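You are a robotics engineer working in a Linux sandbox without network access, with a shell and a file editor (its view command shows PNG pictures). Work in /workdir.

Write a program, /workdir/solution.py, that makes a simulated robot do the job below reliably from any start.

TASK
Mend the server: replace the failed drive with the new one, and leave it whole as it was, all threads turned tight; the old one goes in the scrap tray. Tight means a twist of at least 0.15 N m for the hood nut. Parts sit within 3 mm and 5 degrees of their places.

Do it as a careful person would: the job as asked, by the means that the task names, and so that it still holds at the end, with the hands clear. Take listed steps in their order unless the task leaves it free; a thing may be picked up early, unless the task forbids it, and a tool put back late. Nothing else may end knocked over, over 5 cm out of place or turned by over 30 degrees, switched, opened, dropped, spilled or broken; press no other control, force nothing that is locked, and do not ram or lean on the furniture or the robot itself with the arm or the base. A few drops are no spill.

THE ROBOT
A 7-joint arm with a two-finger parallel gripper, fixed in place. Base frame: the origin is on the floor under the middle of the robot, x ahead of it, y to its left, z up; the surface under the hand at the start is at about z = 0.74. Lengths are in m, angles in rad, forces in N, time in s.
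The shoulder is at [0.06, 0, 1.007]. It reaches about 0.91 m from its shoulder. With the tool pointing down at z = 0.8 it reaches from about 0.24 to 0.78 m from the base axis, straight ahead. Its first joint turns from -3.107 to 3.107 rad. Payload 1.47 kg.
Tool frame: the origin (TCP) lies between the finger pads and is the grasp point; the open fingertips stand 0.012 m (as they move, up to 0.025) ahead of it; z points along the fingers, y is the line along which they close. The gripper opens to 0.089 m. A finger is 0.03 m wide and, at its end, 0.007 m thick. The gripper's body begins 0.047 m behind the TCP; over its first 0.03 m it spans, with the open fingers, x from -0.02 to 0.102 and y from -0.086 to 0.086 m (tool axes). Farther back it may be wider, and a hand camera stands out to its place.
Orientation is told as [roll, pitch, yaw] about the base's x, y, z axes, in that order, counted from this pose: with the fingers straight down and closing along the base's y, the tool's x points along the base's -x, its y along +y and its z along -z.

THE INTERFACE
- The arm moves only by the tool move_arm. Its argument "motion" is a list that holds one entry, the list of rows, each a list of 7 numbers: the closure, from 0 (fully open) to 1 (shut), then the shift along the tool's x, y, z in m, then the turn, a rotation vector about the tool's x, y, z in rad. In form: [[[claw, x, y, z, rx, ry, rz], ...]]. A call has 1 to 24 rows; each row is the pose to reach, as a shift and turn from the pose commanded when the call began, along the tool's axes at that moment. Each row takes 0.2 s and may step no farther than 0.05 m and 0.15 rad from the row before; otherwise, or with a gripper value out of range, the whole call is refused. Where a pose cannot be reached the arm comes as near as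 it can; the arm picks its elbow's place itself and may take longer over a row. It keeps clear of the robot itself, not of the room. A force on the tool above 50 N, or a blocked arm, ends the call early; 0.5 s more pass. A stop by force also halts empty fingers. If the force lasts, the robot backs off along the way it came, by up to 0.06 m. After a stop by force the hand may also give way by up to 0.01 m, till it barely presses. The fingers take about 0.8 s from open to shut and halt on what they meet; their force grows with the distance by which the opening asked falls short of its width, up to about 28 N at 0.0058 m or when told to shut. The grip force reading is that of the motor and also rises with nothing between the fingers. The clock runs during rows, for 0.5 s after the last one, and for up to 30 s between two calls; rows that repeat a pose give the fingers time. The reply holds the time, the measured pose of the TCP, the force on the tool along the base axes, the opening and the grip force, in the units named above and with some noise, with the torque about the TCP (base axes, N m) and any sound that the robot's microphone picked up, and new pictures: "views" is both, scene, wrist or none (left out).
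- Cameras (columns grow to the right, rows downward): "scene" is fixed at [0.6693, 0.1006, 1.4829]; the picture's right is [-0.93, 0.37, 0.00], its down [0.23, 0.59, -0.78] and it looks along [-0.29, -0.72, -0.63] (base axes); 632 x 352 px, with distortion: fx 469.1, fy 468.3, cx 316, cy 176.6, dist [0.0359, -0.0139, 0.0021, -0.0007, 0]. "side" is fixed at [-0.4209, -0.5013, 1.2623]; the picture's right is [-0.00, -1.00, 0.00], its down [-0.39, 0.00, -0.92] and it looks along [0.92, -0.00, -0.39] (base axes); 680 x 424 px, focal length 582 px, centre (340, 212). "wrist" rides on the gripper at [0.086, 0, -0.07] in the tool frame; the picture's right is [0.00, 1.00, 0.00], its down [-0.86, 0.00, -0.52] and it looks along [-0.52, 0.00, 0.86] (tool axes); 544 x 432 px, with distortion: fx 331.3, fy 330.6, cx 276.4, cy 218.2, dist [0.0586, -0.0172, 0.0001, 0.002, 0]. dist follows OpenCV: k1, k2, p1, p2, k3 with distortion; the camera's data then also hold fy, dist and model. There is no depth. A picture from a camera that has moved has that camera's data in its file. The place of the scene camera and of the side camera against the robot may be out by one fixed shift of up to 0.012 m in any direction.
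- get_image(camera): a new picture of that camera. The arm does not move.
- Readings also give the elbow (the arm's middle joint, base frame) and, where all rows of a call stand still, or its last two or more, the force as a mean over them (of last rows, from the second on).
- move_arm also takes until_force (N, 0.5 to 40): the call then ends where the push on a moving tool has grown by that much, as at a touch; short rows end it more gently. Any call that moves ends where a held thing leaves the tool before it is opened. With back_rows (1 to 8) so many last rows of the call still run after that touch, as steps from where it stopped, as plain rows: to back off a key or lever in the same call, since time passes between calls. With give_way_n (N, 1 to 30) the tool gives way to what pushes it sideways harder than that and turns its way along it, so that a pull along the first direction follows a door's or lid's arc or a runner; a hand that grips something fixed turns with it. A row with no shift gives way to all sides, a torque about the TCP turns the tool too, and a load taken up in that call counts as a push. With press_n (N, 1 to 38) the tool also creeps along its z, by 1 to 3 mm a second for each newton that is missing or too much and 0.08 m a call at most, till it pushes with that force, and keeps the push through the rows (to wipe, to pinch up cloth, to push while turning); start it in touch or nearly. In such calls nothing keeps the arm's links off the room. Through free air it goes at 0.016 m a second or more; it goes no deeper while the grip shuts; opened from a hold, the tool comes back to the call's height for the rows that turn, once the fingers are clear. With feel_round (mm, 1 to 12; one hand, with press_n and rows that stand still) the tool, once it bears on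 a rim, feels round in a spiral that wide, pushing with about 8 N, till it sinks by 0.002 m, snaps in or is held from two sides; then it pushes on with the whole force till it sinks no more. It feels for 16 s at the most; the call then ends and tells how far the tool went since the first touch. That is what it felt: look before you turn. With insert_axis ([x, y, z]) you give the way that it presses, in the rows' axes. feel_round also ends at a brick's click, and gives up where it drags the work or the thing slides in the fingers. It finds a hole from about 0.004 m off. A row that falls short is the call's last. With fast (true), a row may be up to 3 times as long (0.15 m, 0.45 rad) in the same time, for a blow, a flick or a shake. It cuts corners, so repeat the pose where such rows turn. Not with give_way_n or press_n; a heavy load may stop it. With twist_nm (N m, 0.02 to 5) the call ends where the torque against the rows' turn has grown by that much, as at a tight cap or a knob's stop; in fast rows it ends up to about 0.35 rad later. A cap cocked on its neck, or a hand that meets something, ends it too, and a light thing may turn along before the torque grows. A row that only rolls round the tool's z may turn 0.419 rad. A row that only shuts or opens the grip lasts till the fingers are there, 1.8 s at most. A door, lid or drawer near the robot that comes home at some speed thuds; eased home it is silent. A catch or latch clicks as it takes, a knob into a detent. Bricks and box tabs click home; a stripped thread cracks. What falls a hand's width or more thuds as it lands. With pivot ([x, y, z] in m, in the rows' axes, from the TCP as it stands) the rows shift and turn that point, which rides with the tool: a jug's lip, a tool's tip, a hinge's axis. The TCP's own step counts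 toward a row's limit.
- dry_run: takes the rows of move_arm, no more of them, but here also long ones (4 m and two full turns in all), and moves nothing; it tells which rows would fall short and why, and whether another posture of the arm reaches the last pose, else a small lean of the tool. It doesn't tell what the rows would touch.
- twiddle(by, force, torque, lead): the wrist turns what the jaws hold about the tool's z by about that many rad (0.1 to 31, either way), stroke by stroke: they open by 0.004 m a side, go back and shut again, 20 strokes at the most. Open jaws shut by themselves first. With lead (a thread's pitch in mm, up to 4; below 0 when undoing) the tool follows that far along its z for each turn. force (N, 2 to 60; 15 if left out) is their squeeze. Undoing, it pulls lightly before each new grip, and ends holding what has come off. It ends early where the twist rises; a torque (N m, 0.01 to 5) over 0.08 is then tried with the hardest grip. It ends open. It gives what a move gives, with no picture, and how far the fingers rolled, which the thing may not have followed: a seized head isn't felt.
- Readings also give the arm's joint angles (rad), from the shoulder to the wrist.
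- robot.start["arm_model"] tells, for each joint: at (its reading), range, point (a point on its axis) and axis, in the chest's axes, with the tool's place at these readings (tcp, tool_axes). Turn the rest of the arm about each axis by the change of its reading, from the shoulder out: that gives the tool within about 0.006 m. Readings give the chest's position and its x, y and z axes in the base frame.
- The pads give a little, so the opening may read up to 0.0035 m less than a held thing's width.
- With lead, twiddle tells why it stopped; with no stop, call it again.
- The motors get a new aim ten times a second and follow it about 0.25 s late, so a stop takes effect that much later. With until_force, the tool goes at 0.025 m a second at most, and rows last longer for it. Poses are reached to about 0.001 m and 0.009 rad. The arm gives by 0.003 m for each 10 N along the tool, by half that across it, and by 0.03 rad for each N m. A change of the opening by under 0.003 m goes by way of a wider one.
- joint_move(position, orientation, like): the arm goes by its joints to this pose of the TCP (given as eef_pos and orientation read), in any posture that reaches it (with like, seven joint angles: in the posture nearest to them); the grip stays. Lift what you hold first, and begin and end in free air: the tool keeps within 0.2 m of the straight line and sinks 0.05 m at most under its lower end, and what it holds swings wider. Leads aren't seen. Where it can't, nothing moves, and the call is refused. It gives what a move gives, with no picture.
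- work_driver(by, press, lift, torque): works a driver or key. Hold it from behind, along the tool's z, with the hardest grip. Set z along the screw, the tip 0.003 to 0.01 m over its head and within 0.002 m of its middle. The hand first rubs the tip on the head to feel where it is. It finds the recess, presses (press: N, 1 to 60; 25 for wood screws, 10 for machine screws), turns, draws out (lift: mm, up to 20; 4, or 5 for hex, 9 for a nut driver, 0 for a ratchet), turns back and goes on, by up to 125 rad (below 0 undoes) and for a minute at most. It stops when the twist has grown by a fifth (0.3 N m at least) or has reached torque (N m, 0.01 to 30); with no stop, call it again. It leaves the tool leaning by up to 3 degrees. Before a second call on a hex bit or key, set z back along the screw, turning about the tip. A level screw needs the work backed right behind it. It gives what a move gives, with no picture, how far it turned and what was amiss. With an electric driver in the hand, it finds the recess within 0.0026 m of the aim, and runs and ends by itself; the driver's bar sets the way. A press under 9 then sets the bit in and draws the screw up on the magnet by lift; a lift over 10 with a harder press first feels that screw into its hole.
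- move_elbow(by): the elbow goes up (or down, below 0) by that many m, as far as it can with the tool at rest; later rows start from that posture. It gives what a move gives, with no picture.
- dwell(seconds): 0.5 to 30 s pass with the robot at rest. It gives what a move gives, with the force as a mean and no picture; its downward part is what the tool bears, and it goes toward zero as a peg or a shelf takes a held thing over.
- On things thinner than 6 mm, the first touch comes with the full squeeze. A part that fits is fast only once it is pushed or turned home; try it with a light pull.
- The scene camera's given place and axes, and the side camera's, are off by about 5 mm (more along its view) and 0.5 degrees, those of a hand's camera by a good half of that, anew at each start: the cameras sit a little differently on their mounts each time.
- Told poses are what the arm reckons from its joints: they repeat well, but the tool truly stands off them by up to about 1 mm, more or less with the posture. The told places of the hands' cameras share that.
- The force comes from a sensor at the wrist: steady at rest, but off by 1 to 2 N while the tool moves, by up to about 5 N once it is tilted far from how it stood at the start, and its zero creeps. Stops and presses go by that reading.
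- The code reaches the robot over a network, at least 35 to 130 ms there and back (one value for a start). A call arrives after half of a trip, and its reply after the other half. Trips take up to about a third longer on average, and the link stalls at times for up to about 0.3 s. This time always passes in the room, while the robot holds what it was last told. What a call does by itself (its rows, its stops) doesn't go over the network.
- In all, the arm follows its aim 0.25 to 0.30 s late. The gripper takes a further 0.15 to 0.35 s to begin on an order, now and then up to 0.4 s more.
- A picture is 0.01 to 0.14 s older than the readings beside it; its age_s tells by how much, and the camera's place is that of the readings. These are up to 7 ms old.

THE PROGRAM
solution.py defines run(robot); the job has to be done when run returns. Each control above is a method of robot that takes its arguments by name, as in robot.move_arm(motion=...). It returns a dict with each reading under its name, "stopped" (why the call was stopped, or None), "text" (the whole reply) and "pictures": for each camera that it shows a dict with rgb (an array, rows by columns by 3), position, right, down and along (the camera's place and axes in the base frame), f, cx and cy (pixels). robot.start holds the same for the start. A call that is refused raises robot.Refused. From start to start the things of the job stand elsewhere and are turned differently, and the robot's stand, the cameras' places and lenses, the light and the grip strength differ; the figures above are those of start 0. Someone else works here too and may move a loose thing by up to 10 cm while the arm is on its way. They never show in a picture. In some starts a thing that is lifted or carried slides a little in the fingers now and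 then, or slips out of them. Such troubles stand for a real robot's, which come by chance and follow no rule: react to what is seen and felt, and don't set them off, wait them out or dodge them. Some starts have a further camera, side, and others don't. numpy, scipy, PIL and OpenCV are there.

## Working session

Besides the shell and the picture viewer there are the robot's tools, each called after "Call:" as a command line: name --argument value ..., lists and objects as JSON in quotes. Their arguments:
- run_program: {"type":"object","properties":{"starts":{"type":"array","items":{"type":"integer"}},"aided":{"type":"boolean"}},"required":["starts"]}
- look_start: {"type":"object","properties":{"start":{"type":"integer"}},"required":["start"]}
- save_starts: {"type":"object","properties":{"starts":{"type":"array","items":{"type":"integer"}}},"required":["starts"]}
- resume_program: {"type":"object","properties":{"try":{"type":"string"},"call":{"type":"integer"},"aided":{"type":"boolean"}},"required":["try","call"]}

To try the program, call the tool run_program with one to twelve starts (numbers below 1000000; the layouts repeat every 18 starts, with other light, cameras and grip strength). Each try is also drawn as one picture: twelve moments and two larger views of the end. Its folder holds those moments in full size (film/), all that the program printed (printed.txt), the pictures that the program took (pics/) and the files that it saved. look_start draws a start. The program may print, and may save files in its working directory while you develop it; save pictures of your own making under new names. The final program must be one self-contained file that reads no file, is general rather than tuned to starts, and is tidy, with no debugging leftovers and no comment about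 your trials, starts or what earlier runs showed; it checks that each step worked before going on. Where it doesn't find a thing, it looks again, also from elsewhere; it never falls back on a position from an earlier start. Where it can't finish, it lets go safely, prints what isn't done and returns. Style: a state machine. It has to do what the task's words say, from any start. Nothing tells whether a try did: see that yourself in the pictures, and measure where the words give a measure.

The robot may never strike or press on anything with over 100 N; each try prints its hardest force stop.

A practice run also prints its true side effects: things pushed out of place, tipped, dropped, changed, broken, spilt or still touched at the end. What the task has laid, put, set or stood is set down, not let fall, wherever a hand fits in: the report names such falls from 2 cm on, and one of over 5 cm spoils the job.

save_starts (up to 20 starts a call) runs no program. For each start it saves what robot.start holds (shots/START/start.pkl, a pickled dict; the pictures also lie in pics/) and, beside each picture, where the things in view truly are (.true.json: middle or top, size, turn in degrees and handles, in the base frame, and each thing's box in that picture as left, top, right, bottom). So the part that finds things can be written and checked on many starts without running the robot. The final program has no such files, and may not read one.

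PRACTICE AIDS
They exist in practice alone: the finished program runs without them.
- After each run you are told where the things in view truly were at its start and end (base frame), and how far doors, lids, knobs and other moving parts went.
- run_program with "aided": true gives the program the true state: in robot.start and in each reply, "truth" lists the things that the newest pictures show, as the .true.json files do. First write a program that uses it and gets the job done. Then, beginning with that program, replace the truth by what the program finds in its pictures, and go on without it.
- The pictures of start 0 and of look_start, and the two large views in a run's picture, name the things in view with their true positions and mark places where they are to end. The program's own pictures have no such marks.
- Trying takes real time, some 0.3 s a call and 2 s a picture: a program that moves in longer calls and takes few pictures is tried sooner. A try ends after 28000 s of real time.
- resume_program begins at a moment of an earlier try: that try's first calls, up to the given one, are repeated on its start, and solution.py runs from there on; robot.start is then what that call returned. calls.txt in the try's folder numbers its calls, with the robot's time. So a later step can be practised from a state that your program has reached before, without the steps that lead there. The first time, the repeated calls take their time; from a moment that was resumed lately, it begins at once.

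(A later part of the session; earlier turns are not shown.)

```bash
cd /workdir && cut -c1-200 runs/011_start1/log.txt
```

```text
== find_server
   see server 0.97 [441.9, -515.3, 890.8, 0.0, -0.0, -134.9] other 0.97 
   see server 0.96 [413.0, -518.2, 888.7, -0.0, -0.1, -135.3] other 0.94 
1 join 0  7.0 [0.3914, -0.4567, 1.1739] [0.004, 0.448, 2.28] F [-0.3, 0.6, 0.3] w 0.0888 J7 -0.11 
2 PIC None
   see server 1.00 [443.7, -512.2, 890.1, 0.0, 0.0, -135.3] other 1.00 
== calibrate
3 move 4  9.2 [0.3926, -0.4622, 1.0927] [-0.002, 0.452, 2.353] F [0.1, 0.6, 0.4] w 0.0888 J7 -0.243 
4 PIC None
   see server 1.00 [0.4, -0.5, -0.1, -0.0, -0.0, -0.0] other 1.00 
5 move 15  13.2 [0.4095, -0.4773, 0.9998] [-0.004, 0.002, -2.363] F [0.1, 0.0, 0.1] w 0.0888 J7 -1.67 
6 PIC None
   see server 0.95 [0.6, -3.5, -1.1, -0.0, -0.0, -0.1] other 0.95 
7 move 12  16.6 [0.4006, -0.5542, 0.9799] [0.0, 0.004, 2.349] F [0.0, -0.1, 0.0] w 0.0888 J7 -0.243 
8 PIC None
   see server 1.00 [0.6, -0.3, -1.1, 0.0, 0.0, -0.0] other 1.00 
9 move 12  20.1 [0.4083, -0.4767, 1.0006] [-0.002, 0.002, 0.78] F [0.0, -0.4, 0.2] w 0.0888 J7 1.346 
10 PIC None
   see server 0.98 [3.8, -1.0, -1.1, 0.0, -0.1, -0.0] other 0.99 
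   mount [0.6, 1.5, 0.4, -0.0, 0.2, -0.2] server [440.8, -512.0, 889.5, 0.0, 0.0, -135.0] miss 0.10
== unscrew_nut
11 move 2  22.4 [0.4084, -0.4768, 1.0007] [-0.002, 0.002, 0.782] F [0.04, -0.03, 0.06] w 0.042 J7 1.346 
12 move 12  25.5 [0.3987, -0.5543, 0.9859] [0.0, -0.002, 2.36] F [-0.2, -0.4, 0.2] w 0.042 J7 -0.248 
13 PIC None
   see nut 0.91 [59.9, 0.2, 18.0, 0.0, 0.0, -0.0] other 0.24 
14 move 2  26.8 [0.3989, -0.5544, 0.9819] [0.0, -0.002, 2.358] F [0.2, -0.2, 0.2] w 0.042 J7 -0.248 
15 move 13 {'until_force': 4} 30.1 [0.3987, -0.5547, 0.9244] [-0.004, 0.005, 2.349] F [0.0, 0.0, 0.1] w 0.042 J7 -0.246 
16 move 2 {'until_force': 4} 31.2 [0.3985, -0.555, 0.9198] [0.0, -0.003, 2.358] F [-0.1, -0.1, 0.3] w 0.042 J7 -0.251 
17 move 2 {'until_force': 4} 32.3 [0.3989, -0.5537, 0.918] [0.0, -0.002, 2.358] F [-0.1, -0.3, 0.1] w 0.042 J7 -0.25 
18 move 2 {'until_force': 4} 33.4 [0.3987, -0.5547, 0.9168] [0.0, -0.002, 2.358] F [0.2, -0.4, 0.2] w 0.042 J7 -0.251 
19 PIC None
   see nut 0.95 [59.7, -0.1, 18.0, 0.0, 0.0, -0.0] other 0.22 
20 twid 0 {'by': -31, 'lead': -1, 'force': 20} 100.2 [0.3983, -0.5543, 0.9194] [0.011, 0.002, -1.307] F [0.14, -0.33, 0.0] w 0.0379 J7 -2.786 fingers rolled: -15.184; strokes: 6
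21 move 2  101.3 [0.3984, -0.5543, 0.9194] [-0.002, -0.002, -1.307] F [0.0, -0.1, 0.1] w 0.0379 J7 -2.779 
22 twid 0 {'by': -31, 'lead': -1, 'force': 20} 176.3 [0.3988, -0.5539, 0.9229] [-0.009, -0.002, -1.314] F [0.18, -0.42, 0.1] w 0.0384 J7 -2.784 fingers rolled: -15.708; strokes: 6
23 move 2  177.4 [0.3987, -0.554, 0.9229] [0.003, 0.002, -1.314] F [-0.1, -0.3, 0.0] w 0.0384 J7 -2.791 
24 twid 0 {'by': -31, 'lead': -1, 'force': 20} 222.8 [0.3985, -0.5541, 0.9286] [0.002, -0.003, -1.318] F [0.1, -0.1, -0.3] w 0.0252 J7 -2.789 fingers rolled: -9.425; strokes: 4; stopped: it has come o
25 move 2  223.9 [0.3984, -0.554, 0.9285] [0.002, -0.003, -1.318] F [0.04, -0.22, -0.17] w 0.0252 J7 -2.789 
26 move 4  225.4 [0.3986, -0.5539, 0.9544] [0.002, -0.003, -1.318] F [0.0, -0.2, -0.1] w 0.0252 J7 -2.791 
== park_nut
27 move 21  230.2 [0.4217, -0.2593, 1.0056] [0.0, 0.41, 2.597] F [-0.1, 0.6, 0.2] w 0.0252 J7 -0.29 
28 move 3  231.5 [0.4254, -0.2288, 1.0097] [0.002, 0.452, 2.354] F [-0.2, 0.4, 0.2] w 0.0248 J7 0.086 
29 PIC None
30 move 5  233.3 [0.4805, -0.2828, 0.9548] [-0.002, -0.003, 2.359] F [-0.1, 0.0, -0.2] w 0.0248 J7 0.262 
31 move 5  235.0 [0.4793, -0.2815, 0.8246] [-0.003, -0.001, 2.359] F [-0.1, -0.3, -0.1] w 0.0248 J7 0.377 
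32 PIC None
   see nut 1.00 [-190.2, -136.1, -74.1, -0.2, 0.0, 0.1] other 0.11 tool [-0.3, -0.0, 9.2]
33 move 9 {'until_force': 4} 237.7 [0.4803, -0.2819, 0.7863] [0.005, 0.002, 2.351] F [-0.1, -0.3, -0.2] w 0.0248 J7 0.436 
34 move 10 {'until_force': 4} 240.0 [0.4796, -0.2824, 0.7746] [-0.002, -0.003, 2.36] F [-0.3, -0.3, 0.5] w 0.0248 J7 0.429 stopped in row 8: FORCE
35 move 4 {'until_force': 4} 241.2 [0.4795, -0.2822, 0.7746] [-0.002, -0.003, 2.36] F [-0.2, -0.1, 0.6] w 0.0248 J7 0.428 stopped in row 3: FORCE
36 PIC None
   see nut 0.99 [-189.8, -135.3, -124.0, -0.3, -0.0, 0.2] other 0.18 tool [-0.2, -0.0, 9.1]
37 move 2  243.1 [0.4806, -0.2827, 0.7749] [0.002, -0.002, 2.354] F [-0.15, -0.16, 0.13] w 0.0408 J7 0.438 
38 move 10  245.7 [0.4797, -0.2822, 0.9546] [0.002, -0.002, 2.354] F [0.0, -0.3, -0.1] w 0.0408 J7 0.262 
39 PIC None
   see nut 0.96 [-189.3, -134.5, -124.0, 0.0, 0.0, -0.0] other 0.25 
== lift_hood
40 move 5  247.7 [0.5285, -0.2893, 1.0103] [-0.002, 0.454, 2.353] F [0.0, 0.3, 0.7] w 0.0408 J7 0.365 
41 PIC None
42 move 2  249.3 [0.5284, -0.2895, 1.0105] [-0.002, 0.454, 2.353] F [-0.11, 0.52, 0.32] w 0.0307 J7 0.365 
43 move 15  253.0 [0.4438, -0.5095, 0.9863] [0.003, 0.004, 0.787] F [0.0, -0.3, 0.1] w 0.0307 J7 1.529 
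44 PIC None
   see hood 0.93 [-0.2, 0.2, 0.1, 0.0, -0.1, 0.0] other 0.97 
45 move 2  254.4 [0.4439, -0.5085, 0.9822] [-0.005, 0.0, 0.787] F [-0.1, -0.4, 0.2] w 0.0307 J7 1.527 
46 move 13 {'until_force': 4} 257.7 [0.4435, -0.5096, 0.9246] [0.002, 0.0, 0.787] F [0.0, -0.3, 0.1] w 0.0307 J7 1.546 
47 move 2 {'until_force': 4} 258.8 [0.4442, -0.5092, 0.92] [0.003, -0.001, 0.787] F [-0.1, -0.4, -0.1] w 0.0307 J7 1.548 
48 move 2 {'until_force': 4} 259.9 [0.4443, -0.5089, 0.9179] [-0.003, 0.007, 0.778] F [-0.1, -0.4, -0.1] w 0.0307 J7 1.56 
49 move 2 {'until_force': 4} 261.0 [0.4433, -0.5088, 0.9169] [0.002, -0.002, 0.787] F [-0.1, -0.2, -0.1] w 0.0307 J7 1.548 
50 PIC None
   see hood 0.74 [-0.4, -0.2, 0.1, 0.0, -0.1, 0.0] other 0.65 
51 move 2  263.0 [0.4434, -0.5088, 0.9171] [0.002, -0.002, 0.787] F [0.13, -0.44, -0.01] w 0.0139 J7 1.548 
52 move 9  265.5 [0.4432, -0.5089, 0.9932] [0.002, -0.002, 0.787] F [0.2, -0.2, -2.7] w 0.0139 J7 1.525 
== park_hood
53 move 8  267.9 [0.5845, -0.3386, 0.9938] [-0.002, -0.01, 0.789] F [-0.1, -0.1, -2.6] w 0.0139 J7 1.89 
54 move 5  269.6 [0.583, -0.3397, 0.8661] [0.005, 0.002, 0.791] F [-0.2, -0.3, -2.4] w 0.0139 J7 1.93 
55 PIC None
   see hood 0.88 [-218.6, -21.6, -50.8, -0.0, -0.3, 0.3] other 0.31 tool [3.7, 0.2, 27.4]
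56 move 9 {'until_force': 4} 272.3 [0.5864, -0.3403, 0.8293] [0.004, 0.002, 0.782] F [0.0, -0.3, -2.4] w 0.0139 J7 1.948 
57 move 11 {'until_force': 4} 274.8 [0.5847, -0.34, 0.8172] [0.007, -0.002, 0.782] F [0.0, -0.3, -2.4] w 0.0139 J7 1.946 stopped in row 10: FORCE
58 move 5 {'until_force': 4} 276.1 [0.5852, -0.34, 0.8172] [0.005, -0.003, 0.785] F [0.0, -0.2, -2.0] w 0.0139 J7 1.939 stopped in row 3: FORCE
59 PIC None
   see hood 0.88 [-220.1, -19.7, -99.7, -0.2, -0.2, 0.0] other 0.40 tool [3.7, 0.0, 27.4]
60 move 2  277.8 [0.5852, -0.3399, 0.8172] [0.005, -0.003, 0.785] F [0.0, -0.41, -0.62] w 0.0295 J7 1.941 
61 move 8  280.1 [0.5847, -0.3401, 0.9545] [0.005, -0.003, 0.785] F [0.2, -0.3, -0.3] w 0.0295 J7 1.888 
62 PIC None
   see hood 1.00 [-219.7, -19.3, -99.6, 0.0, -0.0, -0.0] other 0.77 
== pull_old_drive
63 move 16  284.5 [0.1997, -0.655, 0.9752] [-0.005, 0.45, 2.356] F [-0.2, 0.6, 0.1] w 0.0295 J7 -0.658 
64 PIC None
   see scrap tray 1.00 [290.0, -69.6, -114.0, 0.0, 0.0, 0.2] other 0.23 
65 move 9  287.4 [0.4035, -0.4747, 1.0166] [-0.002, 0.347, 2.356] F [0.0, 0.3, 0.1] w 0.0295 J7 -0.145 
66 PIC None
   see open server 0.91 [-0.1, 0.1, 0.0, 0.0, 0.0, 0.0] other 0.46 
67 move 2  289.8 [0.4033, -0.4748, 1.0165] [-0.002, 0.347, 2.356] F [0.09, 0.29, 0.16] w 0.0544 J7 -0.145 
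68 move 18  294.1 [0.448, -0.5051, 0.9551] [0.0, -0.525, -2.356] F [-0.5, -1.2, -0.7] w 0.0544 J7 -1.204 
69 move 2  295.1 [0.4481, -0.505, 0.9538] [0.0, -0.525, -2.358] F [-0.6, -1.4, -0.6] w 0.0544 J7 -1.203 
70 move 12 {'until_force': 4} 298.2 [0.4485, -0.5049, 0.9015] [0.0, -0.525, -2.358] F [-0.4, -1.3, -0.8] w 0.0544 J7 -1.138 
71 move 2 {'until_force': 4} 299.3 [0.4473, -0.505, 0.8971] [0.002, -0.523, -2.351] F [-0.8, -1.1, -0.6] w 0.0544 J7 -1.136 
72 move 2 {'until_force': 4} 300.4 [0.4482, -0.5051, 0.8952] [0.003, -0.524, -2.359] F [-0.6, -1.4, -0.7] w 0.0544 J7 -1.129 
73 move 2 {'until_force': 4} 301.5 [0.4473, -0.5049, 0.8933] [0.002, -0.524, -2.359] F [-0.5, -1.4, -0.8] w 0.0544 J7 -1.126 
74 move 2  303.7 [0.4479, -0.5046, 0.8932] [-0.002, -0.52, -2.358] F [-0.55, -1.28, -0.75] w 0.04 J7 -1.131 heard: pop
75 move 7  305.8 [0.4475, -0.505, 0.9031] [-0.002, -0.52, -2.356] F [-0.5, -0.9, -2.9] w 0.04 J7 -1.145 
76 move 17  309.9 [0.4483, -0.5044, 1.059] [-0.002, -0.52, -2.356] F [-0.7, -1.3, -2.9] w 0.04 J7 -1.368 
== scrap_old_drive
77 PIC None
   see failed drive 1.00 [-10.9, -0.3, 90.4, -89.9, 0.2, 89.9] other 0.77 tool [39.8, 0.0, 68.3]
78 move 21  315.0 [0.1565, -0.6176, 1.0588] [0.003, 0.765, 2.44] F [-0.3, 1.4, -1.3] w 0.04 J7 -1.232 
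79 move 2  316.2 [0.1413, -0.6235, 1.0589] [-0.002, 0.846, 2.353] F [-0.5, 1.3, -1.4] w 0.04 J7 -1.319 
80 move 8  318.5 [0.1422, -0.6234, 0.8471] [-0.002, 0.839, 2.354] F [-0.3, 0.8, -1.2] w 0.04 J7 -1.789 
81 PIC None
   see failed drive 1.00 [290.1, -55.0, -58.8, -12.1, -0.0, 0.1] other 0.95 tool [39.8, 0.0, 68.5]
82 move 9 {'until_force': 3} 321.2 [0.1417, -0.6232, 0.8073] [-0.002, 0.838, 2.356] F [-0.3, 1.3, -1.2] w 0.04 J7 -1.883 
83 move 13 {'until_force': 3} 323.7 [0.1418, -0.6234, 0.7943] [-0.002, 0.836, 2.363] F [0.0, 0.9, -0.9] w 0.04 J7 -1.906 stopped in row 9: FORCE
84 move 6 {'until_force': 3} 325.1 [0.1417, -0.6235, 0.7908] [0.0, 0.837, 2.365] F [-0.5, 1.1, -1.7] w 0.04 J7 -1.916 stopped in row 4: FORCE
85 move 5 {'until_force': 3} 326.6 [0.1419, -0.6234, 0.7892] [0.0, 0.843, 2.356] F [-0.3, 0.9, -0.6] w 0.04 J7 -1.929 stopped in row 4: FORCE
86 move 4 {'until_force': 3} 328.0 [0.1412, -0.6232, 0.7875] [0.004, 0.836, 2.361] F [-0.4, 1.3, -1.4] w 0.04 J7 -1.922 stopped in row 4: FORCE
87 move 3 {'until_force': 3} 329.3 [0.1423, -0.6238, 0.7857] [0.0, 0.844, 2.36] F [-0.1, 1.0, 0.3] w 0.04 J7 -1.936 
88 move 2  330.9 [0.1419, -0.6239, 0.7846] [0.0, 0.844, 2.36] F [-0.28, 1.34, 0.74] w 0.0544 J7 -1.937 
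89 move 8  333.2 [0.1154, -0.5972, 0.8682] [0.0, 0.844, 2.36] F [-0.1, 1.1, 0.5] w 0.0544 J7 -1.812 
90 PIC None
   see failed drive 1.00 [290.4, -56.4, -121.0, 0.0, 0.0, 0.8] other 0.74 
== fetch_new_drive
91 move 6  335.3 [0.1155, -0.5977, 0.9538] [0.0, 0.844, 2.36] F [-0.1, 1.2, 0.6] w 0.0544 J7 -1.618 
92 move 7  337.4 [0.249, -0.604, 1.0746] [-0.002, 0.448, 2.356] F [0.0, 0.2, 0.6] w 0.0544 J7 -0.522 
93 PIC None
   see new drive 0.88 [169.4, 40.0, -18.0, 0.0, 0.0, 1.4] other 0.68 
94 move 2  339.4 [0.2485, -0.604, 1.0742] [-0.002, 0.45, 2.356] F [-0.08, 0.31, 0.5] w 0.0264 J7 -0.524 
95 move 6  341.3 [0.3434, -0.654, 0.9542] [-0.002, 0.347, 2.38] F [0.2, 0.1, 0.5] w 0.0264 J7 -0.291 
96 move 2  342.4 [0.3433, -0.6539, 0.9521] [-0.002, 0.347, 2.38] F [0.0, 0.1, 0.1] w 0.0264 J7 -0.291 
97 PIC None
   see new drive 0.96 [169.8, 40.1, -18.0, 0.0, 0.0, 0.1] other 0.40 
98 move 2  343.8 [0.343, -0.655, 0.9466] [0.002, 0.349, 2.36] F [-0.1, 0.1, 0.3] w 0.0264 J7 -0.265 
99 move 13 {'until_force': 4} 347.0 [0.3436, -0.6549, 0.8909] [0.002, 0.351, 2.351] F [0.1, 0.4, 0.3] w 0.0264 J7 -0.25 
100 move 2 {'until_force': 4} 348.1 [0.343, -0.6549, 0.886] [0.002, 0.351, 2.36] F [0.0, 0.1, 0.2] w 0.0264 J7 -0.26 
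101 move 2 {'until_force': 4} 349.2 [0.3433, -0.6538, 0.883] [0.002, 0.351, 2.36] F [0.0, -0.1, 0.4] w 0.0264 J7 -0.258 
102 move 2 {'until_force': 4} 350.3 [0.3431, -0.6542, 0.8821] [-0.005, 0.346, 2.358] F [0.1, 0.1, 0.3] w 0.0264 J7 -0.262 
103 PIC None
   see new drive 0.75 [169.9, 40.0, -18.0, 0.0, 0.0, 0.5] other 0.54 
104 move 2  352.3 [0.343, -0.6542, 0.8818] [-0.005, 0.346, 2.356] F [0.0, -0.04, 0.4] w 0.01 J7 -0.262 
105 move 21  357.2 [0.3434, -0.654, 1.0355] [-0.005, 0.346, 2.358] F [0.1, 0.2, -1.8] w 0.01 J7 -0.284 
106 move 4  358.6 [0.3436, -0.6543, 1.0596] [-0.005, 0.345, 2.349] F [0.0, 0.0, -1.8] w 0.01 J7 -0.279 
== insert_new_drive
107 move 5  360.3 [0.2819, -0.5453, 1.0587] [-0.005, 0.345, 2.349] F [0.0, 0.0, -1.8] w 0.01 J7 -0.431 
108 PIC None
   see new drive 0.96 [136.1, -80.4, 158.6, -0.1, 0.0, -0.1] other 0.00 tool [4.4, 0.1, 12.8]
109 move 6  362.4 [0.4032, -0.4742, 1.0592] [0.002, 0.349, 2.36] F [0.1, 0.2, -1.9] w 0.01 J7 -0.138 
110 move 3  363.7 [0.4036, -0.4752, 1.0155] [0.002, 0.349, 2.36] F [0.0, 0.1, -1.8] w 0.01 J7 -0.11 
111 PIC None
   see open server 0.90 [0.0, 0.1, 0.0, 0.0, 0.0, 0.0] other 0.25 tool [6.4, -0.8, 136.4]
112 move 4  365.8 [0.4036, -0.4761, 1.06] [0.002, 0.349, 2.36] F [-0.1, 0.0, -1.7] w 0.01 J7 -0.127 
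113 move 3  367.1 [0.4366, -0.5046, 1.0591] [-0.003, 0.351, 2.347] F [-0.1, 0.1, -1.6] w 0.01 J7 -0.009 
114 move 3  368.4 [0.4366, -0.504, 1.0158] [0.002, 0.345, 2.358] F [0.1, 0.2, -1.8] w 0.01 J7 0.012 
115 move 5 {'until_force': 4} 370.1 [0.4357, -0.5045, 0.9962] [-0.005, 0.34, 2.356] F [-0.2, 0.1, -1.8] w 0.01 J7 0.014 
116 move 2 {'until_force': 4} 371.2 [0.4368, -0.5047, 0.9924] [-0.004, 0.351, 2.348] F [-0.2, 0.2, -1.5] w 0.01 J7 0.028 
117 move 2 {'until_force': 4} 372.2 [0.4361, -0.5047, 0.9885] [0.001, 0.342, 2.358] F [-0.4, 0.0, -1.6] w 0.01 J7 0.023 
118 move 2 {'until_force': 4} 373.3 [0.4371, -0.505, 0.9882] [-0.003, 0.349, 2.347] F [-0.3, 0.3, -1.7] w 0.01 J7 0.031 
119 move 21 {'until_force': 5} 378.2 [0.4365, -0.5046, 0.908] [-0.002, 0.349, 2.349] F [-0.3, 0.0, -1.7] w 0.01 J7 0.089 
120 move 3 {'until_force': 5} 379.6 [0.4368, -0.5048, 0.9018] [-0.002, 0.349, 2.349] F [-0.4, 0.2, -2.1] w 0.01 J7 0.093 stopped in row 3: FORCE
121 move 2 {'until_force': 5} 380.7 [0.4365, -0.5049, 0.8995] [-0.003, 0.349, 2.347] F [-0.4, 0.5, -1.4] w 0.01 J7 0.096 
122 move 16 {'until_force': 12} 383.8 [0.4365, -0.5043, 0.8939] [-0.002, 0.349, 2.349] F [0.0, -0.6, -1.5] w 0.01 J7 0.099 heard: snap; stopped in row 13: FORCE
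123 move 2  385.1 [0.4367, -0.5047, 0.8941] [-0.002, 0.349, 2.349] F [-0.5, 0.24, 0.11] w 0.0175 J7 0.099 
124 move 5  386.8 [0.437, -0.5046, 0.9551] [-0.002, 0.349, 2.349] F [-0.1, 0.3, 0.4] w 0.0175 J7 0.037 
== press_new_drive
125 move 2  388.2 [0.4371, -0.5046, 0.955] [-0.002, 0.349, 2.349] F [-0.03, 0.25, 0.32] w 0.0 J7 0.037 
126 move 4  389.7 [0.4423, -0.5114, 0.954] [-0.006, -0.003, 2.351] F [0.0, -0.3, 0.1] w 0.0 J7 0.047 
127 move 2  390.8 [0.4427, -0.5104, 0.9382] [0.004, 0.0, 2.36] F [0.1, -0.3, 0.3] w 0.0 J7 0.049 
128 move 8 {'until_force': 4} 393.1 [0.4423, -0.5112, 0.911] [0.004, 0.0, 2.36] F [0.1, -0.4, 0.0] w 0.0 J7 0.054 
129 move 13 {'until_force': 10} 396.2 [0.4422, -0.5106, 0.9084] [-0.003, -0.002, 2.353] F [-0.6, 0.1, 0.8] w 0.0 J7 0.072 stopped in row 12: FORCE
130 move 4  397.7 [0.4425, -0.5099, 0.9539] [-0.003, -0.002, 2.353] F [-0.1, -0.4, 0.3] w 0.0 J7 0.051 
131 move 2  399.4 [0.4425, -0.5099, 0.9539] [-0.003, -0.002, 2.353] F [0.0, -0.37, 0.3] w 0.03 J7 0.051 
132 move 4  400.8 [0.4028, -0.4759, 1.0167] [0.003, 0.349, 2.362] F [0.0, 0.3, 0.3] w 0.03 J7 -0.126 
133 PIC None
   see open server 0.94 [0.2, -0.2, 0.0, 0.0, 0.0, -0.0] other 0.16 
== fetch_hood
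134 move 8  403.8 [0.533, -0.2933, 0.9925] [-0.003, 0.452, 2.349] F [-0.2, 0.5, 0.4] w 0.03 J7 0.407 
135 PIC None
   see hood 1.00 [-219.7, -19.2, -100.1, 0.0, -0.0, 0.0] other 0.95 
136 move 2  406.6 [0.5328, -0.2938, 0.9928] [-0.003, 0.452, 2.349] F [-0.16, 0.6, 0.63] w 0.0307 J7 0.405 
137 move 15  410.3 [0.5857, -0.3397, 0.955] [0.0, 0.0, 0.787] F [0.2, -0.4, 0.3] w 0.0307 J7 1.99 
138 move 3  411.6 [0.5848, -0.3404, 0.886] [0.0, 0.0, 0.789] F [0.1, -0.4, 0.1] w 0.0307 J7 2.019 
139 PIC None
   see hood 1.00 [-219.9, -19.1, -99.9, -0.0, -0.1, -0.0] other 0.23 
140 move 2  413.0 [0.5856, -0.3405, 0.8818] [0.0, 0.0, 0.789] F [0.1, -0.3, 0.1] w 0.0312 J7 2.021 
141 move 13 {'until_force': 4} 416.4 [0.5848, -0.3396, 0.8245] [0.0, 0.0, 0.78] F [-0.1, -0.5, 0.2] w 0.0312 J7 2.049 
142 move 2 {'until_force': 4} 417.5 [0.5867, -0.3401, 0.8209] [-0.002, 0.0, 0.789] F [-0.2, -0.2, 0.3] w 0.0307 J7 2.042 
143 move 2 {'until_force': 4} 418.6 [0.585, -0.34, 0.8172] [0.004, 0.002, 0.784] F [0.0, -0.6, 0.0] w 0.0312 J7 2.047 
144 move 2 {'until_force': 4} 419.8 [0.5858, -0.3406, 0.8165] [0.002, 0.002, 0.784] F [-0.1, -0.4, -0.1] w 0.0307 J7 2.058 
145 PIC None
   see hood 0.86 [-220.1, -19.2, -99.8, 0.0, -0.1, -0.0] other 0.72 
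146 move 2  421.8 [0.5858, -0.3406, 0.8166] [0.002, 0.002, 0.784] F [-0.13, -0.41, 0.26] w 0.0139 J7 2.059 
147 move 13  425.1 [0.5851, -0.34, 0.9931] [0.004, 0.002, 0.784] F [-0.1, -0.5, -2.2] w 0.0139 J7 1.972 
== fit_hood
148 move 8  427.5 [0.4434, -0.5105, 0.9934] [-0.007, 0.004, 0.783] F [0.1, -0.4, -2.5] w 0.0139 J7 1.614 
149 move 2  428.6 [0.4448, -0.5088, 0.977] [0.005, -0.003, 0.785] F [-0.1, -0.4, -2.2] w 0.0139 J7 1.616 
150 PIC None
   see hood 0.72 [-1.6, 0.2, 60.7, -0.1, 0.1, 0.0] other 0.46 tool [3.6, 0.2, 26.8]
151 move 8 {'until_force': 4} 431.1 [0.4426, -0.51, 0.9429] [0.005, -0.003, 0.785] F [0.0, -0.3, -2.3] w 0.0139 J7 1.621 
152 move 2 {'until_force': 4} 432.2 [0.4438, -0.5102, 0.9391] [0.005, -0.003, 0.785] F [-0.3, -0.5, -2.3] w 0.0139 J7 1.623 
153 move 2 {'until_force': 4} 433.3 [0.4436, -0.5099, 0.9367] [0.002, 0.005, 0.785] F [-0.1, -0.4, -2.3] w 0.0139 J7 1.628 
154 move 2 {'until_force': 4} 434.4 [0.4437, -0.5092, 0.9348] [0.006, -0.004, 0.786] F [0.1, -0.4, -2.1] w 0.0139 J7 1.625 
155 move 14 {'until_force': 5} 437.6 [0.4438, -0.5095, 0.9166] [0.006, -0.002, 0.786] F [-0.2, -0.4, -1.4] w 0.0139 J7 1.63 stopped in row 13: FORCE
156 move 5 {'until_force': 5} 438.9 [0.4434, -0.5096, 0.9165] [0.004, -0.002, 0.786] F [0.2, -0.4, -1.6] w 0.0139 J7 1.627 stopped in row 3: FORCE
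157 PIC None
   see hood 0.70 [-0.0, -0.2, 0.2, -0.0, -0.0, 0.0] other 0.35 tool [3.6, 0.2, 26.8]
158 move 2  440.9 [0.4435, -0.5097, 0.9166] [0.006, -0.002, 0.786] F [0.04, -0.28, -0.44] w 0.0295 J7 1.628 
159 move 3  442.2 [0.4434, -0.5095, 0.9544] [0.004, -0.002, 0.786] F [0.0, -0.7, 0.2] w 0.0295 J7 1.611 
160 PIC None
   see hood 0.86 [0.2, 0.5, 0.2, -0.0, -0.1, -0.1] other 0.67 
== fetch_nut
161 move 15  446.2 [0.428, -0.2334, 0.9677] [-0.003, 0.452, 2.352] F [-0.1, 0.2, 0.3] w 0.0295 J7 0.066 
162 PIC None
   see nut 1.00 [-189.7, -133.9, -124.0, 0.0, 0.0, -0.0] other 0.35 
163 move 2  448.0 [0.4283, -0.2333, 0.9675] [-0.004, 0.452, 2.356] F [-0.12, 0.31, 0.34] w 0.0415 J7 0.061 
164 move 5  449.7 [0.4802, -0.2824, 0.9542] [0.005, 0.0, 2.36] F [0.1, -0.4, 0.1] w 0.0415 J7 0.281 
165 move 5  451.4 [0.4798, -0.2829, 0.8441] [0.002, 0.002, 2.351] F [0.0, -0.5, 0.3] w 0.0415 J7 0.394 
166 PIC None
   see nut 0.96 [-189.9, -134.0, -124.0, 0.0, 0.0, -0.0] other 0.15 
167 move 2  452.7 [0.48, -0.284, 0.84] [-0.007, -0.002, 2.36] F [0.0, -0.7, 0.4] w 0.0415 J7 0.382 
168 move 13 {'until_force': 4} 456.0 [0.4806, -0.2823, 0.7824] [0.0, 0.0, 2.354] F [-0.1, -0.4, 0.5] w 0.0415 J7 0.463 
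169 move 2 {'until_force': 4} 457.1 [0.48, -0.2836, 0.7789] [0.0, 0.0, 2.354] F [0.1, -0.4, 0.1] w 0.0415 J7 0.464 
170 move 2 {'until_force': 4} 458.1 [0.4802, -0.2828, 0.7753] [0.0, 0.0, 2.354] F [-0.2, -0.7, 0.1] w 0.0415 J7 0.471 
171 move 2 {'until_force': 4} 459.2 [0.4802, -0.2828, 0.774] [0.0, 0.0, 2.363] F [0.0, -0.5, 0.2] w 0.0415 J7 0.463 
172 PIC None
   see nut 0.98 [-189.9, -134.1, -124.0, 0.0, 0.0, -0.0] other 0.14 
173 move 2  461.2 [0.4802, -0.2829, 0.7741] [0.0, 0.0, 2.363] F [-0.12, -0.43, 0.22] w 0.0248 J7 0.463 
174 move 14  464.6 [0.4802, -0.2829, 0.955] [0.0, 0.0, 2.363] F [0.1, -0.4, 0.0] w 0.0244 J7 0.271 
== start_nut
175 move 10  467.3 [0.3977, -0.5545, 0.9885] [0.002, 0.0, 2.358] F [-0.1, -0.6, -0.3] w 0.0244 J7 -0.105 
176 PIC None
   see nut 0.88 [60.6, -0.5, 84.5, -0.1, -0.2, -0.4] other 0.11 tool [-0.0, 0.2, 14.5]
177 PIC None
   see stud 1.00 [59.9, 0.3, 12.8, 0.0, 0.0, 0.0] other 0.86 tool [0.9, -0.8, 86.2]
178 move 10 {'until_force': 4} 470.4 [0.3992, -0.5544, 0.9453] [0.0, 0.0, 2.358] F [0.1, -0.4, 0.1] w 0.0244 J7 -0.079 
179 move 2 {'until_force': 4} 471.5 [0.398, -0.554, 0.9407] [0.0, 0.0, 2.356] F [0.1, -0.5, -0.1] w 0.0244 J7 -0.077 
180 move 2 {'until_force': 4} 472.6 [0.3992, -0.5544, 0.938] [0.0, 0.0, 2.358] F [0.1, -0.5, 0.1] w 0.0244 J7 -0.077 
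181 move 2 {'until_force': 4} 473.7 [0.399, -0.5556, 0.937] [0.0, 0.0, 2.358] F [0.0, -0.3, 0.0] w 0.0244 J7 -0.077 
182 move 9 {'until_force': 4} 475.7 [0.3984, -0.5545, 0.929] [0.0, -0.002, 2.358] F [0.1, 0.1, 0.1] w 0.0244 J7 -0.075 stopped in row 7: FORCE
183 move 5 {'until_force': 4} 477.1 [0.3986, -0.5547, 0.9269] [0.0, 0.0, 2.358] F [-0.4, 0.5, 0.4] w 0.0244 J7 -0.075 stopped in row 4: FORCE
184 move 4 {'until_force': 4} 478.4 [0.3985, -0.5543, 0.9243] [-0.002, -0.007, 2.358] F [-1.4, 2.3, -1.7] w 0.0244 J7 -0.077 stopped in row 3: FORCE
185 move 3 {'until_force': 4} 479.8 [0.3985, -0.5543, 0.9243] [-0.002, -0.005, 2.358] F [0.0, 0.1, -0.1] w 0.0244 J7 -0.077 stopped in row 3: FORCE
186 PIC None
   see nut 0.96 [59.9, -0.0, 23.9, -0.4, 0.0, -0.3] other 0.12 tool [0.1, 0.2, 10.9]
== tighten_nut
187 twid 0 {'by': 31, 'lead': 1, 'force': 20, 'torque': 0.25} 544.0 [0.3991, -0.5547, 0.9206] [0.002, -0.009, -0.613] F [0.0, -0.37, -0.02] w 0.0376 J7 2.519 fingers rolled: 18.675; strokes: 7
188 move 2  545.1 [0.3979, -0.5545, 0.9195] [0.0, 0.0, -0.613] F [0.1, -0.4, 0.0] w 0.0376 J7 2.52 
189 twid 0 {'by': 31, 'lead': 1, 'force': 20, 'torque': 0.25} 607.1 [0.3986, -0.5547, 0.9176] [0.012, -0.005, -0.965] F [0.18, -0.43, -0.51] w 0.0376 J7 2.82 fingers rolled: 16.057; strokes: 6
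190 move 21  612.1 [0.399, -0.554, 0.9183] [0.007, -0.003, 1.893] F [0.0, -0.7, 0.0] w 0.0376 J7 0.143 
191 move 21  617.0 [0.3984, -0.555, 0.9187] [0.003, -0.004, -1.538] F [0.3, -0.6, -0.4] w 0.0376 J7 -2.552 
192 move 5  618.7 [0.399, -0.5554, 0.9195] [0.0, 0.003, -0.965] F [0.3, -0.6, 0.1] w 0.0376 J7 -3.061 
193 twid 0 {'by': 31, 'lead': 1, 'force': 20, 'torque': 0.25} 635.9 [0.3992, -0.5546, 0.9195] [0.0, 0.0, 2.943] F [0.37, -0.14, -0.11] w 0.0376 J7 -0.84 fingers rolled: 3.229; strokes: 3; stopped: the
194 move 2  637.3 [0.3992, -0.5546, 0.9195] [0.0, 0.0, 2.943] F [0.1, -0.34, -0.05] w 0.0415 J7 -0.84 
195 move 3  638.6 [0.3987, -0.5544, 0.9546] [0.0, 0.0, 2.943] F [0.0, -0.3, -0.2] w 0.0415 J7 -0.838 
196 move 6  640.5 [0.3985, -0.555, 0.9685] [-0.002, 0.002, 2.354] F [0.1, -0.3, -0.1] w 0.0415 J7 -0.281 
197 PIC None
   see nut 0.93 [59.9, 0.3, 17.9, 0.0, 0.0, 0.0] other 0.00 
== withdraw
198 move 2  642.1 [0.3985, -0.555, 0.9684] [-0.002, 0.002, 2.354] F [0.1, -0.42, -0.13] w 0.0569 J7 -0.281 
199 move 4  643.7 [0.3986, -0.5549, 1.0396] [-0.002, 0.002, 2.354] F [0.0, -0.5, -0.3] w 0.0569 J7 -0.272 
```

```bash
cd /workdir && cut -c1-220 runs/011_start7/log.txt | head -70; grep -n -B12 -A12 "scrap_old" runs/011_start2/log.txt | cut -c1-200 | head -90
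```

```text
== find_server
   see server 0.94 [449.8, -374.6, 897.5, 0.0, -0.1, -134.5] other 0.94 
   see server 0.90 [433.9, -369.0, 890.3, 0.0, 0.0, -134.9] other 0.89 
1 join 0  7.6 [0.3906, -0.3257, 1.1817] [-0.005, 0.45, 2.444] F [-0.1, -0.2, 0.0] w 0.0889 J7 -0.112 
2 PIC None
   see server 1.00 [444.7, -369.8, 895.5, 0.0, 0.0, -135.2] other 1.00 
== calibrate
3 move 4  9.8 [0.3957, -0.3191, 1.0969] [0.003, 0.449, 2.358] F [-0.1, -0.1, -0.2] w 0.0889 J7 0.03 
4 PIC None
   see server 1.00 [0.6, 0.1, -0.7, 0.0, 0.0, 0.0] other 1.00 
5 move 15  13.8 [0.4095, -0.3353, 1.0063] [0.0, -0.001, -2.36] F [-0.3, -0.1, -0.1] w 0.0889 J7 -1.546 
6 PIC None
   see server 0.96 [0.3, -3.6, -2.2, -0.1, 0.0, -0.1] other 0.96 
7 move 12  17.2 [0.4015, -0.4114, 0.9855] [0.0, 0.005, 2.348] F [0.1, -0.1, -0.1] w 0.0889 J7 -0.134 
8 PIC None
   see server 1.00 [1.4, 2.0, -1.5, 0.1, 0.1, -0.1] other 1.00 
9 move 12  20.6 [0.4092, -0.3344, 1.0058] [0.002, 0.004, 0.785] F [0.1, -0.1, -0.2] w 0.0889 J7 1.588 
10 PIC None
   see server 1.00 [6.6, 0.1, -1.3, 0.1, -0.2, -0.1] other 1.00 
   mount [0.5, 0.5, 4.4, -0.1, 0.4, -0.2] server [441.3, -370.9, 890.2, 0.0, 0.0, -135.0] miss 0.08
== unscrew_nut
11 move 2  22.7 [0.4092, -0.3346, 1.0057] [0.002, 0.004, 0.785] F [0.07, -0.06, -0.19] w 0.0416 J7 1.587 
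12 move 12  25.8 [0.399, -0.4132, 0.9867] [-0.002, -0.004, 2.354] F [-0.1, -0.1, -0.4] w 0.0416 J7 -0.152 
13 PIC None
   see nut 0.94 [60.1, 0.3, 18.0, 0.0, 0.0, 0.0] other 0.24 
14 move 2  27.1 [0.3991, -0.4131, 0.9823] [-0.002, -0.004, 2.353] F [-0.1, -0.1, -0.1] w 0.0416 J7 -0.152 
15 move 13 {'until_force': 4} 30.4 [0.399, -0.4144, 0.9249] [-0.005, 0.006, 2.361] F [0.0, -0.1, -0.2] w 0.0416 J7 -0.164 
16 move 2 {'until_force': 4} 31.4 [0.3995, -0.4141, 0.9219] [0.007, -0.002, 2.353] F [0.0, -0.2, -0.1] w 0.0416 J7 -0.145 
17 move 2 {'until_force': 4} 32.5 [0.3989, -0.413, 0.9175] [0.0, 0.002, 2.358] F [0.1, 0.0, 0.0] w 0.0416 J7 -0.157 
18 move 2 {'until_force': 4} 33.7 [0.3985, -0.4143, 0.9176] [0.0, 0.002, 2.358] F [0.3, 0.1, -0.1] w 0.0416 J7 -0.161 
19 PIC None
   see nut 0.99 [60.0, 0.1, 18.0, 0.0, 0.0, -0.0] other 0.21 
20 twid 0 {'by': -31, 'lead': -1, 'force': 20} 99.5 [0.3992, -0.4128, 0.9201] [-0.009, 0.0, -1.305] F [-0.15, 0.23, -0.18] w 0.0381 J7 -2.726 fingers rolled: -15.184; strokes: 6
21 move 2  100.7 [0.3987, -0.4137, 0.92] [0.003, 0.002, -1.306] F [0.1, 0.3, 0.0] w 0.0381 J7 -2.738 
22 twid 0 {'by': -31, 'lead': -1, 'force': 20} 175.4 [0.3992, -0.4136, 0.9232] [-0.002, -0.002, -1.297] F [-0.18, 0.26, -0.09] w 0.0385 J7 -2.747 fingers rolled: -15.708; strokes: 6
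23 move 2  176.4 [0.3992, -0.4136, 0.9232] [-0.002, -0.002, -1.297] F [-0.1, 0.1, 0.0] w 0.0385 J7 -2.747 
24 twid 0 {'by': -31, 'lead': -1, 'force': 20} 221.5 [0.3993, -0.4129, 0.9297] [-0.005, -0.003, -1.295] F [-0.4, 0.3, -0.1] w 0.0253 J7 -2.744 fingers rolled: -9.425; strokes: 4; stopped: it has come off its thread and i
25 move 2  222.5 [0.3992, -0.4128, 0.9295] [-0.005, -0.003, -1.295] F [-0.2, 0.34, -0.19] w 0.0253 J7 -2.744 
26 move 4  224.0 [0.3993, -0.4128, 0.955] [-0.005, -0.003, -1.295] F [-0.1, 0.2, -0.1] w 0.0253 J7 -2.742 
== park_nut
27 move 21  227.6 [0.4165, -0.2154, 0.9897] [0.0, 0.276, -2.878] F [0.6, 0.5, 0.1] w 0.0 J7 -1.045 heard: thud; stopped in row 15: the held thing left the tool; the commanded pose is now the measured one
!! SETBACK park_nut nothing of the right width is in the fingers
== unscrew_nut
28 move 2  229.2 [0.4155, -0.2163, 0.989] [-0.002, 0.274, -2.88] F [-0.15, 0.29, -0.04] w 0.0416 J7 -1.045 
29 move 11  232.0 [0.3989, -0.4143, 0.9867] [-0.002, -0.003, 2.353] F [-0.5, 0.4, 0.1] w 0.0416 J7 -0.11 
30 PIC None
   see nut NONE other 0.32 
!! SETBACK unscrew_nut the nut isn't where it should be
== unscrew_nut
31 move 2  233.3 [0.3991, -0.4139, 0.9869] [-0.002, -0.002, 2.355] F [-0.29, 0.27, 0.05] w 0.0416 J7 -0.11 
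32 move 2  234.4 [0.3984, -0.4129, 0.9873] [0.007, 0.0, 2.355] F [-0.2, 0.3, 0.0] w 0.0416 J7 -0.103 
33 PIC None
   see nut NONE other 0.21 
!! SETBACK unscrew_nut the nut isn't where it should be
== unscrew_nut
34 move 2  235.7 [0.3984, -0.4129, 0.9872] [0.007, 0.0, 2.355] F [-0.19, 0.23, -0.05] w 0.0416 J7 -0.103 
35 move 2  236.7 [0.3994, -0.4132, 0.9871] [-0.002, -0.002, 2.363] F [-0.1, 0.5, 0.0] w 0.0416 J7 -0.117 
36 PIC None
   see nut NONE other 0.27 
!! SETBACK unscrew_nut the nut isn't where it should be
== unscrew_nut
37 move 2  238.1 [0.3994, -0.4132, 0.9872] [-0.002, -0.002, 2.363] F [-0.15, 0.39, -0.09] w 0.0416 J7 -0.117 
38 move 2  239.1 [0.3994, -0.4132, 0.9871] [-0.002, -0.002, 2.354] F [-0.5, 0.6, -0.1] w 0.0416 J7 -0.11 
39 PIC None
   see nut NONE other 0.23 
!! SETBACK unscrew_nut the nut isn't where it should be
== unscrew_nut
40 move 2  240.4 [0.3994, -0.4132, 0.9872] [-0.002, -0.002, 2.354] F [-0.36, 0.37, -0.07] w 0.0416 J7 -0.11 
41 move 2  241.5 [0.3994, -0.4132, 0.9871] [-0.002, -0.002, 2.354] F [-0.5, 0.3, 0.0] w 0.0416 J7 -0.11 
42 PIC None
91-65 PIC None
92-   see open server 0.71 [0.2, 0.0, 0.0, 0.0, 0.0, 0.1] other 0.11 
93-66 move 2  286.3 [0.2638, -0.4046, 1.0171] [0.0, 0.356, 2.353] F [0.06, -0.55, 0.84] w 0.0544 J7 -0.927 
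94-67 move 18  290.5 [0.3076, -0.4338, 0.9545] [0.0, -0.526, -2.353] F [-1.4, -0.2, -0.6] w 0.0544 J7 -1.607 
95-68 move 2  291.6 [0.3063, -0.4349, 0.9545] [0.0, -0.526, -2.353] F [-1.7, -0.2, -0.4] w 0.0544 J7 -1.609 
96-69 move 12 {'until_force': 4} 294.6 [0.3069, -0.4344, 0.9019] [-0.009, -0.518, -2.358] F [-1.7, -0.5, -0.4] w 0.0544 J7 -1.611 
97-70 move 2 {'until_force': 4} 295.6 [0.3073, -0.4348, 0.8985] [-0.002, -0.526, -2.353] F [-1.6, -0.1, 0.0] w 0.0544 J7 -1.607 
98-71 move 2 {'until_force': 4} 296.6 [0.3057, -0.4346, 0.895] [0.005, -0.518, -2.356] F [-1.5, -0.3, -0.2] w 0.0544 J7 -1.607 
99-72 move 2 {'until_force': 4} 297.6 [0.3078, -0.4338, 0.8948] [0.005, -0.531, -2.356] F [-1.7, -0.7, -0.3] w 0.0544 J7 -1.599 
100-73 move 2  299.2 [0.3074, -0.4336, 0.8947] [0.005, -0.532, -2.36] F [-1.89, -0.2, -0.27] w 0.04 J7 -1.597 
101-74 move 7  301.3 [0.3076, -0.434, 0.9039] [0.005, -0.531, -2.36] F [-1.6, -0.6, -2.6] w 0.04 J7 -1.599 heard: pop
102-75 move 17  305.3 [0.3077, -0.4348, 1.0607] [0.005, -0.531, -2.36] F [-1.6, -0.3, -2.5] w 0.04 J7 -1.651 
103:== scrap_old_drive
104-76 PIC None
105-   see failed drive 1.00 [-10.5, 1.0, 90.8, -89.9, 0.0, 89.9] other 0.83 tool [40.7, -0.2, 68.8]
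106-77 move 21  307.4 [0.2082, -0.4729, 1.0602] [0.002, -0.091, -2.862] F [-0.3, -0.1, -1.9] w 0.04 J7 -1.784 out of reach, approached as far as the arm can: row 7 (row 7: joint 1 at its end (1 is at 
107:== scrap_old_drive
108-78 PIC None
109-   see failed drive 1.00 [57.2, -26.1, 97.8, -64.9, 0.1, 61.2] other 0.75 tool [40.7, -0.2, 68.8]
110-79 move 15  308.5 [0.2076, -0.4734, 1.0611] [0.007, -0.087, -2.869] F [-0.4, -0.1, -2.2] w 0.04 J7 -1.759 out of reach, approached as far as the arm can: row 1 (row 1: joint 1 at its end (1 is at 
111-80 move 15  309.3 [0.1999, -0.4743, 1.0534] [0.007, -0.052, -2.904] F [-0.5, -0.3, -2.1] w 0.04 J7 -1.777 out of reach, approached as far as the arm can: row 1 (row 1: joint 1 at its end (1 is at 
112-81 PIC None
113-   see failed drive 1.00 [62.5, -27.9, 92.5, -62.5, -0.2, 58.7] other 0.59 tool [40.7, -0.2, 68.8]
114-82 move 21 {'until_force': 3} 310.5 [0.1977, -0.4754, 1.0509] [0.021, -0.038, -2.924] F [-0.3, -0.2, -1.8] w 0.04 J7 -1.785 out of reach, approached as far as the arm can: row 2 (row 2: joint 1 at
115:== scrap_old_drive
116-83 PIC None
117-   see failed drive 1.00 [64.8, -26.8, 90.5, -61.7, -1.0, 57.6] other 0.59 tool [40.7, -0.2, 68.8]
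118-84 move 14  311.5 [0.1962, -0.4763, 1.0525] [0.025, -0.023, -2.93] F [-0.1, -0.5, -2.3] w 0.04 J7 -1.775 out of reach, approached as far as the arm can: row 1 (row 1: joint 1 at its end (1 is at t
119-85 move 14  312.3 [0.1926, -0.4776, 1.0498] [0.028, -0.014, -2.943] F [0.3, -0.7, -1.9] w 0.04 J7 -1.763 out of reach, approached as far as the arm can: row 1 (row 1: joint 1 at its end (1 is at t
120-86 PIC None
121-   see failed drive 1.00 [69.2, -27.0, 90.4, -60.3, -1.3, 56.5] other 0.75 tool [40.7, -0.2, 68.8]
122-87 move 21 {'until_force': 3} 314.1 [0.1841, -0.4792, 1.0391] [0.033, 0.027, -2.99] F [-0.1, -0.4, -1.8] w 0.04 J7 -1.679 out of reach, approached as far as the arm can: row 4 (row 4: joint 1 at i
123:== scrap_old_drive
124-88 PIC None
125-   see failed drive 1.00 [75.6, -28.4, 81.3, -58.1, -1.7, 53.7] other 0.74 tool [40.7, -0.2, 68.8]
126-89 move 2  315.4 [0.1838, -0.4791, 1.0472] [0.031, 0.027, -2.992] F [-0.1, -0.3, -2.3] w 0.04 J7 -1.676 
127-90 move 14  316.2 [0.1815, -0.4809, 1.0488] [0.045, 0.046, -3.0] F [0.0, -0.2, -2.0] w 0.04 J7 -1.642 out of reach, approached as far as the arm can: row 1 (row 1: joint 1 at its end (1 is at the 
128-91 move 13  317.1 [0.1784, -0.4821, 1.0454] [0.047, 0.059, -3.018] F [0.0, -0.3, -1.9] w 0.04 J7 -1.639 out of reach, approached as far as the arm can: row 1 (row 1: joint 1 at its end (1 is at th
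129-92 PIC None
130-   see failed drive 1.00 [81.2, -27.4, 89.0, -56.2, -2.5, 52.0] other 0.00 tool [40.7, -0.2, 68.9]
131-93 move 21 {'until_force': 3} 318.2 [0.1757, -0.4839, 1.0414] [0.049, 0.075, -3.035] F [0.2, -0.1, -1.9] w 0.04 J7 -1.621 out of reach, approached as far as the arm can: row 2 (row 2: joint 1 at i
132:== scrap_old_drive
133-94 PIC None
134-   see failed drive 1.00 [84.3, -26.6, 85.7, -55.3, -2.6, 51.0] other 0.00 tool [40.6, -0.2, 68.9]
135-95 move 13  321.7 [-0.0023, -0.5521, 1.0451] [0.002, 0.843, 2.358] F [0.4, -0.5, -1.3] w 0.04 J7 -1.67 
136-96 move 7  323.7 [-0.0002, -0.5521, 0.8468] [-0.003, 0.838, 2.358] F [0.8, -0.8, -0.8] w 0.04 J7 -2.089 
137-97 PIC None
138-   see failed drive 1.00 [289.7, -55.5, -59.2, -11.6, 0.1, 0.5] other 0.78 tool [40.7, -0.2, 69.0]
139-98 move 9 {'until_force': 3} 326.3 [-0.0009, -0.5527, 0.8076] [-0.003, 0.84, 2.358] F [0.2, -1.0, -0.9] w 0.04 J7 -2.192 
140-99 move 13 {'until_force': 3} 328.6 [-0.0012, -0.5529, 0.7946] [-0.003, 0.84, 2.358] F [0.4, -0.6, -0.5] w 0.04 J7 -2.227 stopped in row 9: FORCE
141-100 move 7 {'until_force': 3} 329.8 [-0.0011, -0.5527, 0.7933] [0.002, 0.834, 2.365] F [0.2, -0.6, -1.0] w 0.04 J7 -2.229 stopped in row 3: FORCE
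142-101 move 6 {'until_force': 3} 331.1 [-0.0012, -0.5526, 0.7917] [0.002, 0.839, 2.366] F [0.4, -0.5, -0.7] w 0.04 J7 -2.241 stopped in row 3: FORCE
143-102 move 5 {'until_force': 3} 332.3 [-0.0007, -0.5528, 0.7902] [0.0, 0.839, 2.358] F [0.1, -0.7, -0.8] w 0.04 J7 -2.25 stopped in row 3: FORCE
144-103 move 5 {'until_force': 3} 333.6 [-0.0012, -0.5528, 0.7888] [0.0, 0.841, 2.362] F [0.3, -0.9, -0.8] w 0.04 J7 -2.253 stopped in row 4: FORCE
```

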